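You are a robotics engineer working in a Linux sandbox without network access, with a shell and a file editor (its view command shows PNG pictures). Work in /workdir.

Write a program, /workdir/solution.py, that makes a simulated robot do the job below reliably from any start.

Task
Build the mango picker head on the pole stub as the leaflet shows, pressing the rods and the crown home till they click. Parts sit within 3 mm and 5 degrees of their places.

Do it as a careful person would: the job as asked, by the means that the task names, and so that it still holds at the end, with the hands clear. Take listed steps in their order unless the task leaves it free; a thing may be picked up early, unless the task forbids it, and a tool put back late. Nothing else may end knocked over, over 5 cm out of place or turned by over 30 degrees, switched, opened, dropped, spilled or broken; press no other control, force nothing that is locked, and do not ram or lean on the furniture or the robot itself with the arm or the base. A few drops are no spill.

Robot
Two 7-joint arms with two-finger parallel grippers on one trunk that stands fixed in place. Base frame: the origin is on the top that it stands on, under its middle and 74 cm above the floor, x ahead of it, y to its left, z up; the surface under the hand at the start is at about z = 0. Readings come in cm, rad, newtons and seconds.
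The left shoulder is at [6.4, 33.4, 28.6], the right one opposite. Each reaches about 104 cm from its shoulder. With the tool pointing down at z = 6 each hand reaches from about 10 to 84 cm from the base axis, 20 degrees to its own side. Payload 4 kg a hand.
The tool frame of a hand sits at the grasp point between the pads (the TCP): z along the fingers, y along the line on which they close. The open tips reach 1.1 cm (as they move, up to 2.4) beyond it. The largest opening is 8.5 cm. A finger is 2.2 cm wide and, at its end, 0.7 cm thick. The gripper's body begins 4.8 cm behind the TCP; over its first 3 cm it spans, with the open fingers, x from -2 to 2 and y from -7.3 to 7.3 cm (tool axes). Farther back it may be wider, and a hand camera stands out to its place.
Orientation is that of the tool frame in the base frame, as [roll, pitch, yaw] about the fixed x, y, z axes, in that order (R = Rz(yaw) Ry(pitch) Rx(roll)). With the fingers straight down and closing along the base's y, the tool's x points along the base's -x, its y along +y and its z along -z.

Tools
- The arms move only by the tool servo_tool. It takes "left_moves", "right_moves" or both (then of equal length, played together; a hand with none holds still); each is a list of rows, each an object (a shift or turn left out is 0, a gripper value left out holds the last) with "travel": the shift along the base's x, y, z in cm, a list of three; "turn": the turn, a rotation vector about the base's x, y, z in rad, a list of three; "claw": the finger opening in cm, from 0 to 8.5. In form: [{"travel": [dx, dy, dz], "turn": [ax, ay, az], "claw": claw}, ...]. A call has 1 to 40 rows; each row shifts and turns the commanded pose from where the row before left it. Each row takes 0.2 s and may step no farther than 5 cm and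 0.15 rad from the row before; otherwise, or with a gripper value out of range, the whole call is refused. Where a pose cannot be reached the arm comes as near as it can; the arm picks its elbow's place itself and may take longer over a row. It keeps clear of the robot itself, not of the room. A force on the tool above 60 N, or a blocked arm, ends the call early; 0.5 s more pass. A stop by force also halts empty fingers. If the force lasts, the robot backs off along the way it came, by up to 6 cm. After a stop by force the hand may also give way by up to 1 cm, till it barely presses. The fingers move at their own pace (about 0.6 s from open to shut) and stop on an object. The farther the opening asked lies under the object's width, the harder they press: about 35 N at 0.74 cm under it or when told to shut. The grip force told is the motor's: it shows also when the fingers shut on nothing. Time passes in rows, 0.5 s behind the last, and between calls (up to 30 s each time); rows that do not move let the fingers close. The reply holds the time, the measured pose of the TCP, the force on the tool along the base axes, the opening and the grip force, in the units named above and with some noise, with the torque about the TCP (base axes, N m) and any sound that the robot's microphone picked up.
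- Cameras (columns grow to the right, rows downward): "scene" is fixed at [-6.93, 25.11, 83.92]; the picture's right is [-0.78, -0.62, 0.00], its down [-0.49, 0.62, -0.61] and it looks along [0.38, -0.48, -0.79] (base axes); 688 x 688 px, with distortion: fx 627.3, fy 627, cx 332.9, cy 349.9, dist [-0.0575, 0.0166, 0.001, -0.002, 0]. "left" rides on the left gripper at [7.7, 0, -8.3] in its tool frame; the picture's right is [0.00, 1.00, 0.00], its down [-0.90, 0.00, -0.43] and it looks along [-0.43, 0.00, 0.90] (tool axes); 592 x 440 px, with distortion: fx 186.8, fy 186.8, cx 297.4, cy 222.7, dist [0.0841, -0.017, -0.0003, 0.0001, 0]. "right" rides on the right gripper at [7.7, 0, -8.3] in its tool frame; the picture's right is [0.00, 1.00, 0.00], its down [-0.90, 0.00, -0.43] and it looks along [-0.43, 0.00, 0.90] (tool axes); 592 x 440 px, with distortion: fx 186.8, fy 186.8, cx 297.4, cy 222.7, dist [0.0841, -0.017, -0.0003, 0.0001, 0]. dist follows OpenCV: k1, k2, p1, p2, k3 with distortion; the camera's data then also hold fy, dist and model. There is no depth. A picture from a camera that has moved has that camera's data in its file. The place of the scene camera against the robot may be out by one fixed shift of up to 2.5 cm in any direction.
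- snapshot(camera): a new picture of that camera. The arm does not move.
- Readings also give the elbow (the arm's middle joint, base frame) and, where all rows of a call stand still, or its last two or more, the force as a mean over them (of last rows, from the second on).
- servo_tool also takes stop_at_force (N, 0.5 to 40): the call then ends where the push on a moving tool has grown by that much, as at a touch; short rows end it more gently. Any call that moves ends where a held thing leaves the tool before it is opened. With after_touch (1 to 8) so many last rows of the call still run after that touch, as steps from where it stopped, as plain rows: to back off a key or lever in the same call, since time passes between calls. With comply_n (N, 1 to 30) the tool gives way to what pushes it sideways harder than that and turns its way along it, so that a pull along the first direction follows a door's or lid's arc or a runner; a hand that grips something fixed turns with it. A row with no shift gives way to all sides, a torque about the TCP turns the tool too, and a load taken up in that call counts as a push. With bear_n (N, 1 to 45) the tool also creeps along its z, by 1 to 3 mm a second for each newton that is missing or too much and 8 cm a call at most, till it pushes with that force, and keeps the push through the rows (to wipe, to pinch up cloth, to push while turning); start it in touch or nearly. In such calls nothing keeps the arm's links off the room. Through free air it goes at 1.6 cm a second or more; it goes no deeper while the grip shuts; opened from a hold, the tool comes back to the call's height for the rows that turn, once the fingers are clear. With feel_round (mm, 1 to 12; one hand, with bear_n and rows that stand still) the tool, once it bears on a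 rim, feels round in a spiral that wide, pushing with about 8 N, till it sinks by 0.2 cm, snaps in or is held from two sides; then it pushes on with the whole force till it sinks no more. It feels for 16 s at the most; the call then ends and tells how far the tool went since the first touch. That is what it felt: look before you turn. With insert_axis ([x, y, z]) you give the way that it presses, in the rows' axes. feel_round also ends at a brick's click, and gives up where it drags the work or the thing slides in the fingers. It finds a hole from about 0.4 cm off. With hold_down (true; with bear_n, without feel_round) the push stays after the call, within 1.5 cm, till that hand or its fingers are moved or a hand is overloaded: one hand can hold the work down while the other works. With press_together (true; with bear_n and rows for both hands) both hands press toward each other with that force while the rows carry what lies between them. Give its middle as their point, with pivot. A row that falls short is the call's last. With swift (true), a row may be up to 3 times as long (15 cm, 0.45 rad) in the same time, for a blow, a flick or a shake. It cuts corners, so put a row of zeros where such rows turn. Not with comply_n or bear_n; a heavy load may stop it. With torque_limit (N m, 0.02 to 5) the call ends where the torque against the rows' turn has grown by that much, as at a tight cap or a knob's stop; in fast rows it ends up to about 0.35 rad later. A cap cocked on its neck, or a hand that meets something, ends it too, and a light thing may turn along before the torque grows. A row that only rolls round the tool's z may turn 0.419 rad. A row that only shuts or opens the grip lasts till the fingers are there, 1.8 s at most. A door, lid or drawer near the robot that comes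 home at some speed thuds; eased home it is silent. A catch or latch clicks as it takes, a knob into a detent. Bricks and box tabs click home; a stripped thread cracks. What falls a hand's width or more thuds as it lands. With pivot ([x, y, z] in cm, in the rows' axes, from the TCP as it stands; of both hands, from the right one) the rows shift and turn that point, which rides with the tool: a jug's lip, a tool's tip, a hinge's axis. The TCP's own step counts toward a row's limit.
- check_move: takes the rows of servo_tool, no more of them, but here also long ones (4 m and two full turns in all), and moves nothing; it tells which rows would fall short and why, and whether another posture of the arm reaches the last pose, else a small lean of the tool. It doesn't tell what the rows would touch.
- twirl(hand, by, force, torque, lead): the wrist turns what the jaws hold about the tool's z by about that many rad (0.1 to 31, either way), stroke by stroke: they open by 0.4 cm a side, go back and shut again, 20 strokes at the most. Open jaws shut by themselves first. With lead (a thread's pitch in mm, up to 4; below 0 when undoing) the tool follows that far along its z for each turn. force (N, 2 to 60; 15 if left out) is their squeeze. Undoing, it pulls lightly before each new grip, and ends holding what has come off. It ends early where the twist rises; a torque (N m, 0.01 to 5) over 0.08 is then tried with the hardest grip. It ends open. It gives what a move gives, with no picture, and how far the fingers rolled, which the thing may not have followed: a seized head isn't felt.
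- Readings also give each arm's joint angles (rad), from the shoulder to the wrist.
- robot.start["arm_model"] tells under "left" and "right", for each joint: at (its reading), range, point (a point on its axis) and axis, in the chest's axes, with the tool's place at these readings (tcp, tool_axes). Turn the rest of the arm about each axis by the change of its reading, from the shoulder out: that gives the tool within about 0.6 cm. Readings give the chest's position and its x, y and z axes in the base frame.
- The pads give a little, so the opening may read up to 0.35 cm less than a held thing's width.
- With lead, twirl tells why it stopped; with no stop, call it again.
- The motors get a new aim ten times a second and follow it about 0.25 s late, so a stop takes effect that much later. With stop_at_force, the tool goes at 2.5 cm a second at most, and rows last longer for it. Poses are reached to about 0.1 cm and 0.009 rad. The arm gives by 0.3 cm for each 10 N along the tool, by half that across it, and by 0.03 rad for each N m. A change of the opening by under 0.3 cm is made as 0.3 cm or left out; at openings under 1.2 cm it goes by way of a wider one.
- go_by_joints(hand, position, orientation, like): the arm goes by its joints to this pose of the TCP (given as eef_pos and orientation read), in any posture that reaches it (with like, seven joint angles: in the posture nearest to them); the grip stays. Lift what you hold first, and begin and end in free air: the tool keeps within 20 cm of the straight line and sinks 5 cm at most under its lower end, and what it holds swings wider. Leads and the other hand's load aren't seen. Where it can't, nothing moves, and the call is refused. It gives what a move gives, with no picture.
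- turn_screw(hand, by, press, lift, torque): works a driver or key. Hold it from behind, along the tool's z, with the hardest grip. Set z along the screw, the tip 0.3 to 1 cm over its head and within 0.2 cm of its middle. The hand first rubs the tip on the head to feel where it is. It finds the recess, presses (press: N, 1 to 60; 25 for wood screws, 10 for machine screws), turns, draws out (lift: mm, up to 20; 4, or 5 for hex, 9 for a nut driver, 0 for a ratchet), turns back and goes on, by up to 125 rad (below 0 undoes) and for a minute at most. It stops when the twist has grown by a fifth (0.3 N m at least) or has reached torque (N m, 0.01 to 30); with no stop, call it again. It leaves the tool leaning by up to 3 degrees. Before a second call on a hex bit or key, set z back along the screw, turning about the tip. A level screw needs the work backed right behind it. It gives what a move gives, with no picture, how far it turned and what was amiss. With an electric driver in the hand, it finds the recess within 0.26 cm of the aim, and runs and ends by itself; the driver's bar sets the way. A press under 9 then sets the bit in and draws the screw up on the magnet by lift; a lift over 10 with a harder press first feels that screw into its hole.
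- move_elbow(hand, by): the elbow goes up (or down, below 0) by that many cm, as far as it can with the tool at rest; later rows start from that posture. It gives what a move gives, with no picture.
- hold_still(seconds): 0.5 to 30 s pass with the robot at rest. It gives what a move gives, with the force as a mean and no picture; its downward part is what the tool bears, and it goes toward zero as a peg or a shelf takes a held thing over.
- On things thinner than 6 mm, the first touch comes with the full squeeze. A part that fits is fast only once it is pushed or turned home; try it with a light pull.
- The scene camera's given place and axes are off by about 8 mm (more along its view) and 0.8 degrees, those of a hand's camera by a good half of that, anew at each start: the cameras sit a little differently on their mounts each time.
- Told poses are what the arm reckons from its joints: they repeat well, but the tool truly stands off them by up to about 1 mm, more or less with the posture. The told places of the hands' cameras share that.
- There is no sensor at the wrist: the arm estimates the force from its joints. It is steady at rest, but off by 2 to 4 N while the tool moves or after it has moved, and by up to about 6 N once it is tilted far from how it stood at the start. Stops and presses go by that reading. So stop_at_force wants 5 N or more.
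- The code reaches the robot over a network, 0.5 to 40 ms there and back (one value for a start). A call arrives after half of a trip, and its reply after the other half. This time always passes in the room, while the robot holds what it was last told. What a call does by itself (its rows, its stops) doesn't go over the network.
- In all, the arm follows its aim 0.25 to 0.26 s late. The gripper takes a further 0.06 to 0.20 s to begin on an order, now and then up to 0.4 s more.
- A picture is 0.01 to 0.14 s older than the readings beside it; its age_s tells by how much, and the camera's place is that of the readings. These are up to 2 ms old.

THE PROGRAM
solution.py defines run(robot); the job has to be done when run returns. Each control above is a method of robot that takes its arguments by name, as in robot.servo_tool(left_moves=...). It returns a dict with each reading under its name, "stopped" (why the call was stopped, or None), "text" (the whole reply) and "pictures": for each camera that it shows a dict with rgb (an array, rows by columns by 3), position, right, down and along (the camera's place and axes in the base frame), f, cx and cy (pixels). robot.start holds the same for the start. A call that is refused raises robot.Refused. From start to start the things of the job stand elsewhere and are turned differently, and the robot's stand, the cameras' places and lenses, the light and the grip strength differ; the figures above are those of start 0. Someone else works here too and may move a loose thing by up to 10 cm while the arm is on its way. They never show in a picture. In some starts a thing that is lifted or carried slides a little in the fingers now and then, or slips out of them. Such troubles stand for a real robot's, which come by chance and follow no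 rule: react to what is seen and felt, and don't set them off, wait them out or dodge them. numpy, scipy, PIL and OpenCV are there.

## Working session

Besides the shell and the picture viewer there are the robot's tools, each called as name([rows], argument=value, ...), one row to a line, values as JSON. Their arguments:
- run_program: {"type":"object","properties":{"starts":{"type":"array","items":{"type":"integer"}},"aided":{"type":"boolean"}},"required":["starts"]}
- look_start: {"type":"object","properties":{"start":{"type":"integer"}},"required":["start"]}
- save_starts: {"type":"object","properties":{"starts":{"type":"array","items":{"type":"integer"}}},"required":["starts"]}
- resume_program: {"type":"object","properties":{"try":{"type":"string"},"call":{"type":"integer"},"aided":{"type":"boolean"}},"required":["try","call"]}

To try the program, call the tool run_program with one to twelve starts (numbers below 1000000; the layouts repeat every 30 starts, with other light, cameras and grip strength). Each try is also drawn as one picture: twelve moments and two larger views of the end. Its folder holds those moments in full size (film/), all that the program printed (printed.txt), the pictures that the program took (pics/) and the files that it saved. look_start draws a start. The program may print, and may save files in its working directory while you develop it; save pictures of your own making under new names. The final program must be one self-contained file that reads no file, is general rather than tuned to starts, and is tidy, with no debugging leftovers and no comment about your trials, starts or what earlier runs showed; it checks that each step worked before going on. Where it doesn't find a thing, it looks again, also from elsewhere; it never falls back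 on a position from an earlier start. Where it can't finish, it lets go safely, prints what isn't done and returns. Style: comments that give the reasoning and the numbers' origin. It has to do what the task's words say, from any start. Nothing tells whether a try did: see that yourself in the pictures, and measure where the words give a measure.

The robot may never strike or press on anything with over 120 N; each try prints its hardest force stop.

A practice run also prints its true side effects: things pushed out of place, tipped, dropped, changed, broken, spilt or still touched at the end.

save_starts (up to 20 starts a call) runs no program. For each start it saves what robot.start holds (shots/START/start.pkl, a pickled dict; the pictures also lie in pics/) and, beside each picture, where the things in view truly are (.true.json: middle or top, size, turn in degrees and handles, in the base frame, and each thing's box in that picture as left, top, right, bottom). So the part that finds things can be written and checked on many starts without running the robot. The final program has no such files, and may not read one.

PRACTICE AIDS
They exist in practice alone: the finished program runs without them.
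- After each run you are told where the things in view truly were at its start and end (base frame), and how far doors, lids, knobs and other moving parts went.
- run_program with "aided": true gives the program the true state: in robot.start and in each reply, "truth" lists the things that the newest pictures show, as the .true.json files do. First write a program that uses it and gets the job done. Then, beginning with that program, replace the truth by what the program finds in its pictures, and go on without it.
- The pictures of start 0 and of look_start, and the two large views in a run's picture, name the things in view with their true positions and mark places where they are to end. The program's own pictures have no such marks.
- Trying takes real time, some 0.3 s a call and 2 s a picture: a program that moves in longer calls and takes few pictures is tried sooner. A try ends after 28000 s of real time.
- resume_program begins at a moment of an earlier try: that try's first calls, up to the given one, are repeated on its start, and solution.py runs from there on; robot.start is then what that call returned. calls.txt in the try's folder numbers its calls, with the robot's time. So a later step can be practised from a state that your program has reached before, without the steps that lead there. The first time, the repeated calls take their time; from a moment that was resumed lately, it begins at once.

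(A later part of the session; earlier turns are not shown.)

```bash
cd /workdir; ls runs/037_start323/pics | sed -n 1,70p | tr '\n' ' '; echo; sed -n 1393,1452p solution.py; sed -n 1567,1639p solution.py
```

```text
000_left.json 000_left.png 000_right.json 000_right.png 000_scene.json 000_scene.png 009_right.json 009_right.png 011_right.json 011_right.png 014_right.json 014_right.png 016_right.json 016_right.png 019_right.json 019_right.png 021_right.json 021_right.png 029_left.json 029_left.png 031_left.json 031_left.png 034_left.json 034_left.png 036_left.json 036_left.png 039_left.json 039_left.png 043_left.json 043_left.png 045_left.json 045_left.png 052_left.json 052_left.png 064_left.json 064_left.png 067_left.json 067_left.png 071_left.json 071_left.png 075_left.json 075_left.png 077_left.json 077_left.png 084_left.json 084_left.png 092_left.json 092_left.png 104_left.json 104_left.png 108_left.json 108_left.png 110_left.json 110_left.png 117_left.json 117_left.png 129_left.json 129_left.png 133_left.json 133_left.png 135_left.json 135_left.png 143_left.json 143_left.png 155_left.json 155_left.png 158_left.json 158_left.png 160_left.json 160_left.png 
    def measure_held(self, view):
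        """Measures the thing in the fingers, where it may have slid, and tells whether it is found there."""
        part = self.work.part
        thing = Thing(make_cushion(self.arm.opening) if part is CUSHION else part, view.tool @ self.held)
        pose, quality = fit(thing, [view], HOLDS[part].slack, WIDE, axes=view.tool.R, pivot=view.tool(Z))
        if quality >= SURE:
            self.held = view.tool.inv() @ pose
        return quality >= SURE

    def measure_head(self, view, *more):
        """The head in this arm's own reckoning; the hex leaves it 3 degrees of play either way."""
        if not self.head:
            return
        self.head.pose = upright(self.stubs[self.arm].p + POLE_TOP * Z, self.head.pose.yaw)
        others = [*self.things(self.head), *more]
        if len(Match(view, self.head, 1.5, others).weights) >= 40:  # a leaning hand and its load may hide it
            pose, quality = fit(self.head, [view], (0.15, 0.15, 0.1, 0.004, 0.004, 0.04), WIDE[2:], others)
            if quality < SURE:
                raise Trouble("the hub is not where it was put")
            self.head.pose = pose

    def short(self, place):
        """How far the held thing still stands above its seat."""
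        return (self.arm.pose @ self.held).p[2] - self.seat(place).p[2]

    def set_in(self, place):
        """Brings the held thing over its place, lines it up by eye and lowers it in."""
        arm, part, clicks = self.arm, self.work.part, self.clicks()
        hold = HOLDS[part]

        def tool(turn, above):
            return (self.seat(place) @ turn @ self.held.inv()).shifted(Z * above)

        effort, best = self.easiest(arm, [tool(turn, 0) for turn in turns(part)], hold.width + 1, self.scene,
                                    hold.depth + 2 + hold.sag)
        if effort == np.inf:
            raise Trouble(f"the {part.name}'s place cannot be reached")
        turn = turns(part)[best]
        self.travel(tool(turn, hold.depth + 1.8 + hold.sag))
        for _ in range(5):
            view = arm.look()
            if not self.measure_held(view):
                raise Trouble(f"the {part.name} is not in the fingers as it was taken")
            self.measure_head(view, Thing(part, view.tool @ self.held))
            distance, angle = apart(tool(turn, hold.depth + 1.4), arm.pose)
            arm.follow(tool(turn, hold.depth + 1.4))
            if distance < 0.6 and angle < 0.04:
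                break
        if arm.feel(-Z * (hold.depth + 1.2), hold.touch, step=0.1) and self.short(place) > hold.depth - 0.5:
            arm.play([{"travel": [0, 0, 0]}], bear_n=hold.touch + 3, feel_round=3, insert_axis=[0, 0, -1])
        # A rod may also seem to stand high because it has slid down in the fingers; then a short push clicks it.
        entered = self.short(place) < hold.depth - 0.5
        if self.clicks() == clicks and (entered or part is ROD):
            self.press(max(self.short(place), 0) + 0.5 if entered else 0.3, hold.push)
        if self.clicks() == clicks and not entered:
            raise Trouble(f"the {part.name} does not go into its place")
        if part is CROWN:
            self.centre_head()
        self.let_go(self.seat(place).shifted(Z * max(self.short(place), 0)))

    def recover(self, keep):
        """Frees the hand after a mishap and finds the thing anew; with keep, one still in the fingers stays there."""
        arm, hold = self.arm, self.hold
        if self.held and self.gripping():
            arm.rise_to(arm.pose.p[2] + hold.depth + 1)
            if keep:
                return
            self.put_back()
        elif self.held:
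            self.work.pose, self.held = arm.pose @ self.held, None
            arm.claw(hold.width + 1.2)
        self.search(self.work)

    def fit_part(self, part, place):
        """One step of the leaflet; after a mishap it is taken up again from where things are then."""
        clicks, pressed, kept = self.clicks(), False, False
        self.work, self.hold, self.shunned = self.first(part), HOLDS[part], []
        for tries in range(TRIES):
            try:
                if tries:
                    kept = not (kept or self.hold.under) and bool(self.held) and self.gripping()
                    self.recover(keep=kept)
                # What is fast on the hub must not be pulled at, for the hub would come off with it.
                fast = part is CUSHION or self.clicks() > clicks
                if not self.held and self.in_place(self.work, place) and (fast or not pressed):
                    top = self.work.pose(Z * part.height)
                    self.stand_over(top + Z * (tip_reach(2) + 2.5), 2, SIXTH * np.arange(6))
                else:
                    if not self.held:
                        self.work = self.first(part)
                        self.take(self.work, self.seat(place))
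                    if self.hold.under:
                        raise Trouble(f"the {part.name} has to be turned over first")
                    self.set_in(place)
                pressed = True
                self.see_home(self.work, place, clicks)
                break
            except Trouble as trouble:
                print(f"Mishap with the {part.name}: {trouble}")
                self.shunned.append(self.goal)
        else:
            raise Trouble(f"the {part.name} could not be fitted in {TRIES} tries")
        self.scene.remove(self.work)
        if self.head:
            self.head.part.add(part, place)
        else:
            self.head = Thing(make_hub(), self.seat(place))
            self.scene.append(self.head)

    def withdraw(self):
        """Puts down what is still held, and takes the hand up and away."""
        if self.held and self.gripping():
            self.put_back()
        if self.arm:
            self.held = None
            self.arm.rise_to(LOOKOUT)
            self.travel(self.arm.ready)


def run(robot):
    job, steps = Job(robot), list(STEPS)
    try:
        job.survey()
        while steps:
            job.fit_part(*steps[0])
            steps.pop(0)
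        print("The picker head is built; the six rods and the crown clicked.")
    except Trouble as trouble:
        print(f"Stopped: {trouble}. Not fitted:", ", ".join(part.name for part, _ in steps))
    try:
        job.withdraw()
    except Trouble as trouble:
        print("The hand could not be taken away:", trouble)
```

```bash
cd /workdir; python3 - <<'E'
from PIL import Image, ImageDraw
names=['071','075','077','084','092','104']
W,H=592,440
m=Image.new('RGB',(3*W,2*H))
for i,n in enumerate(names):
    im=Image.open(f'runs/037_start323/pics/{n}_left.png').convert('RGB')
    ImageDraw.Draw(im).text((5,5),n,fill=(255,255,0))
    m.paste(im,((i%3)*W,(i//3)*H))
m.save('/tmp/m323_cushion.png')
E
```

```text
(no output)
```

View /tmp/m323_cushion.png

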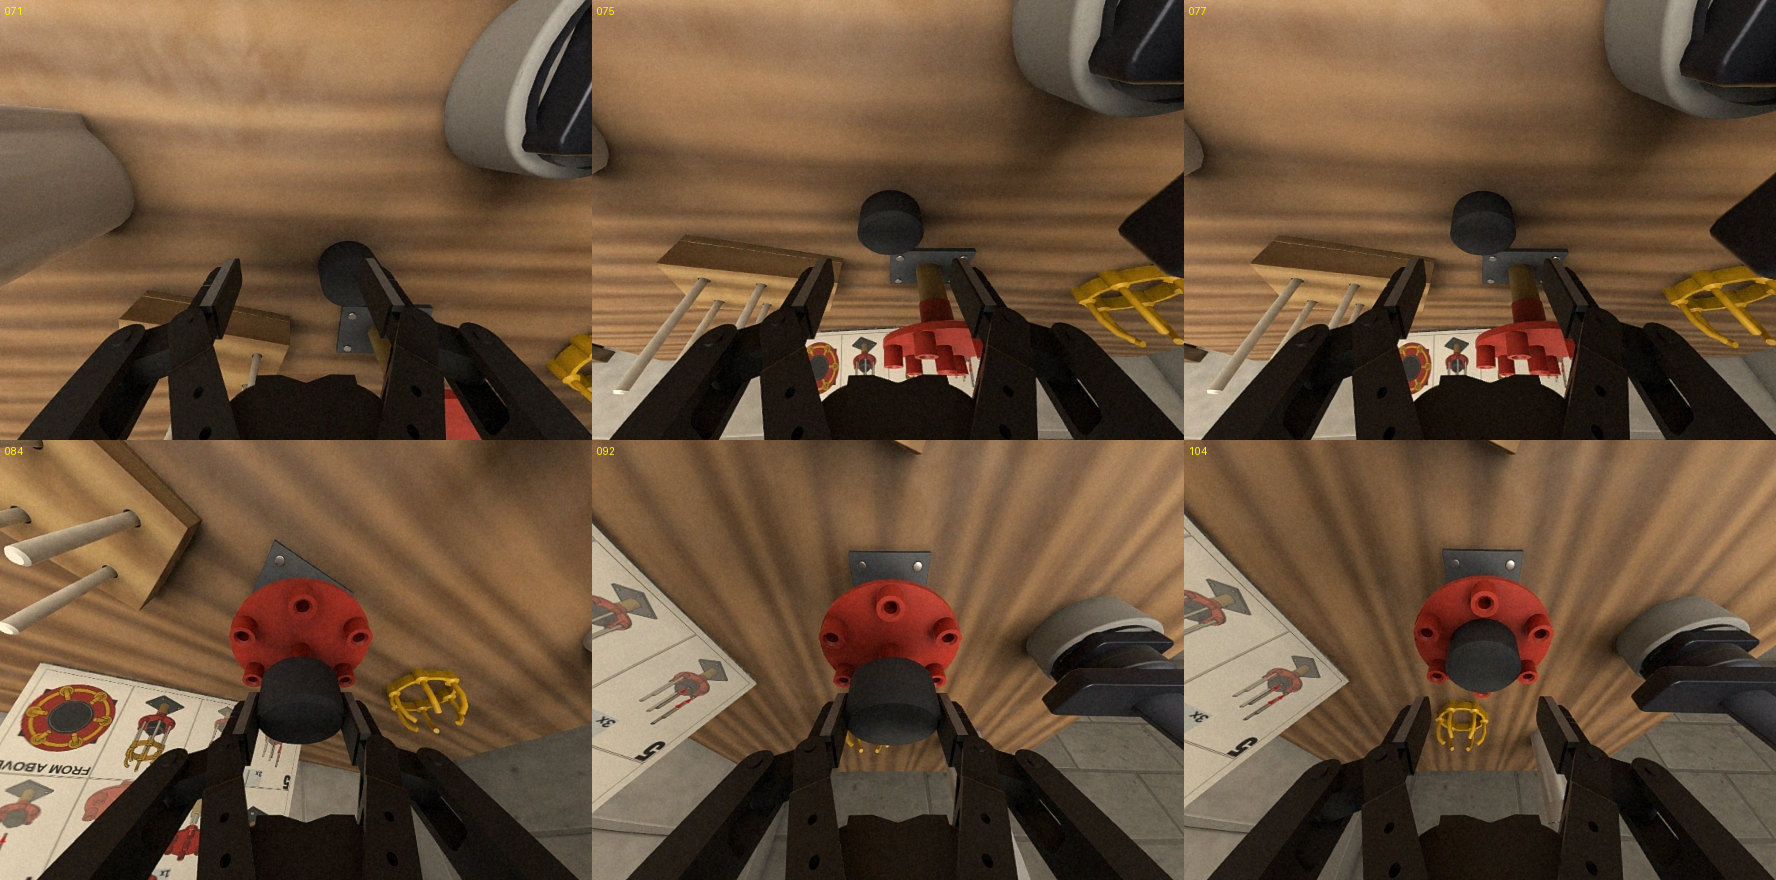

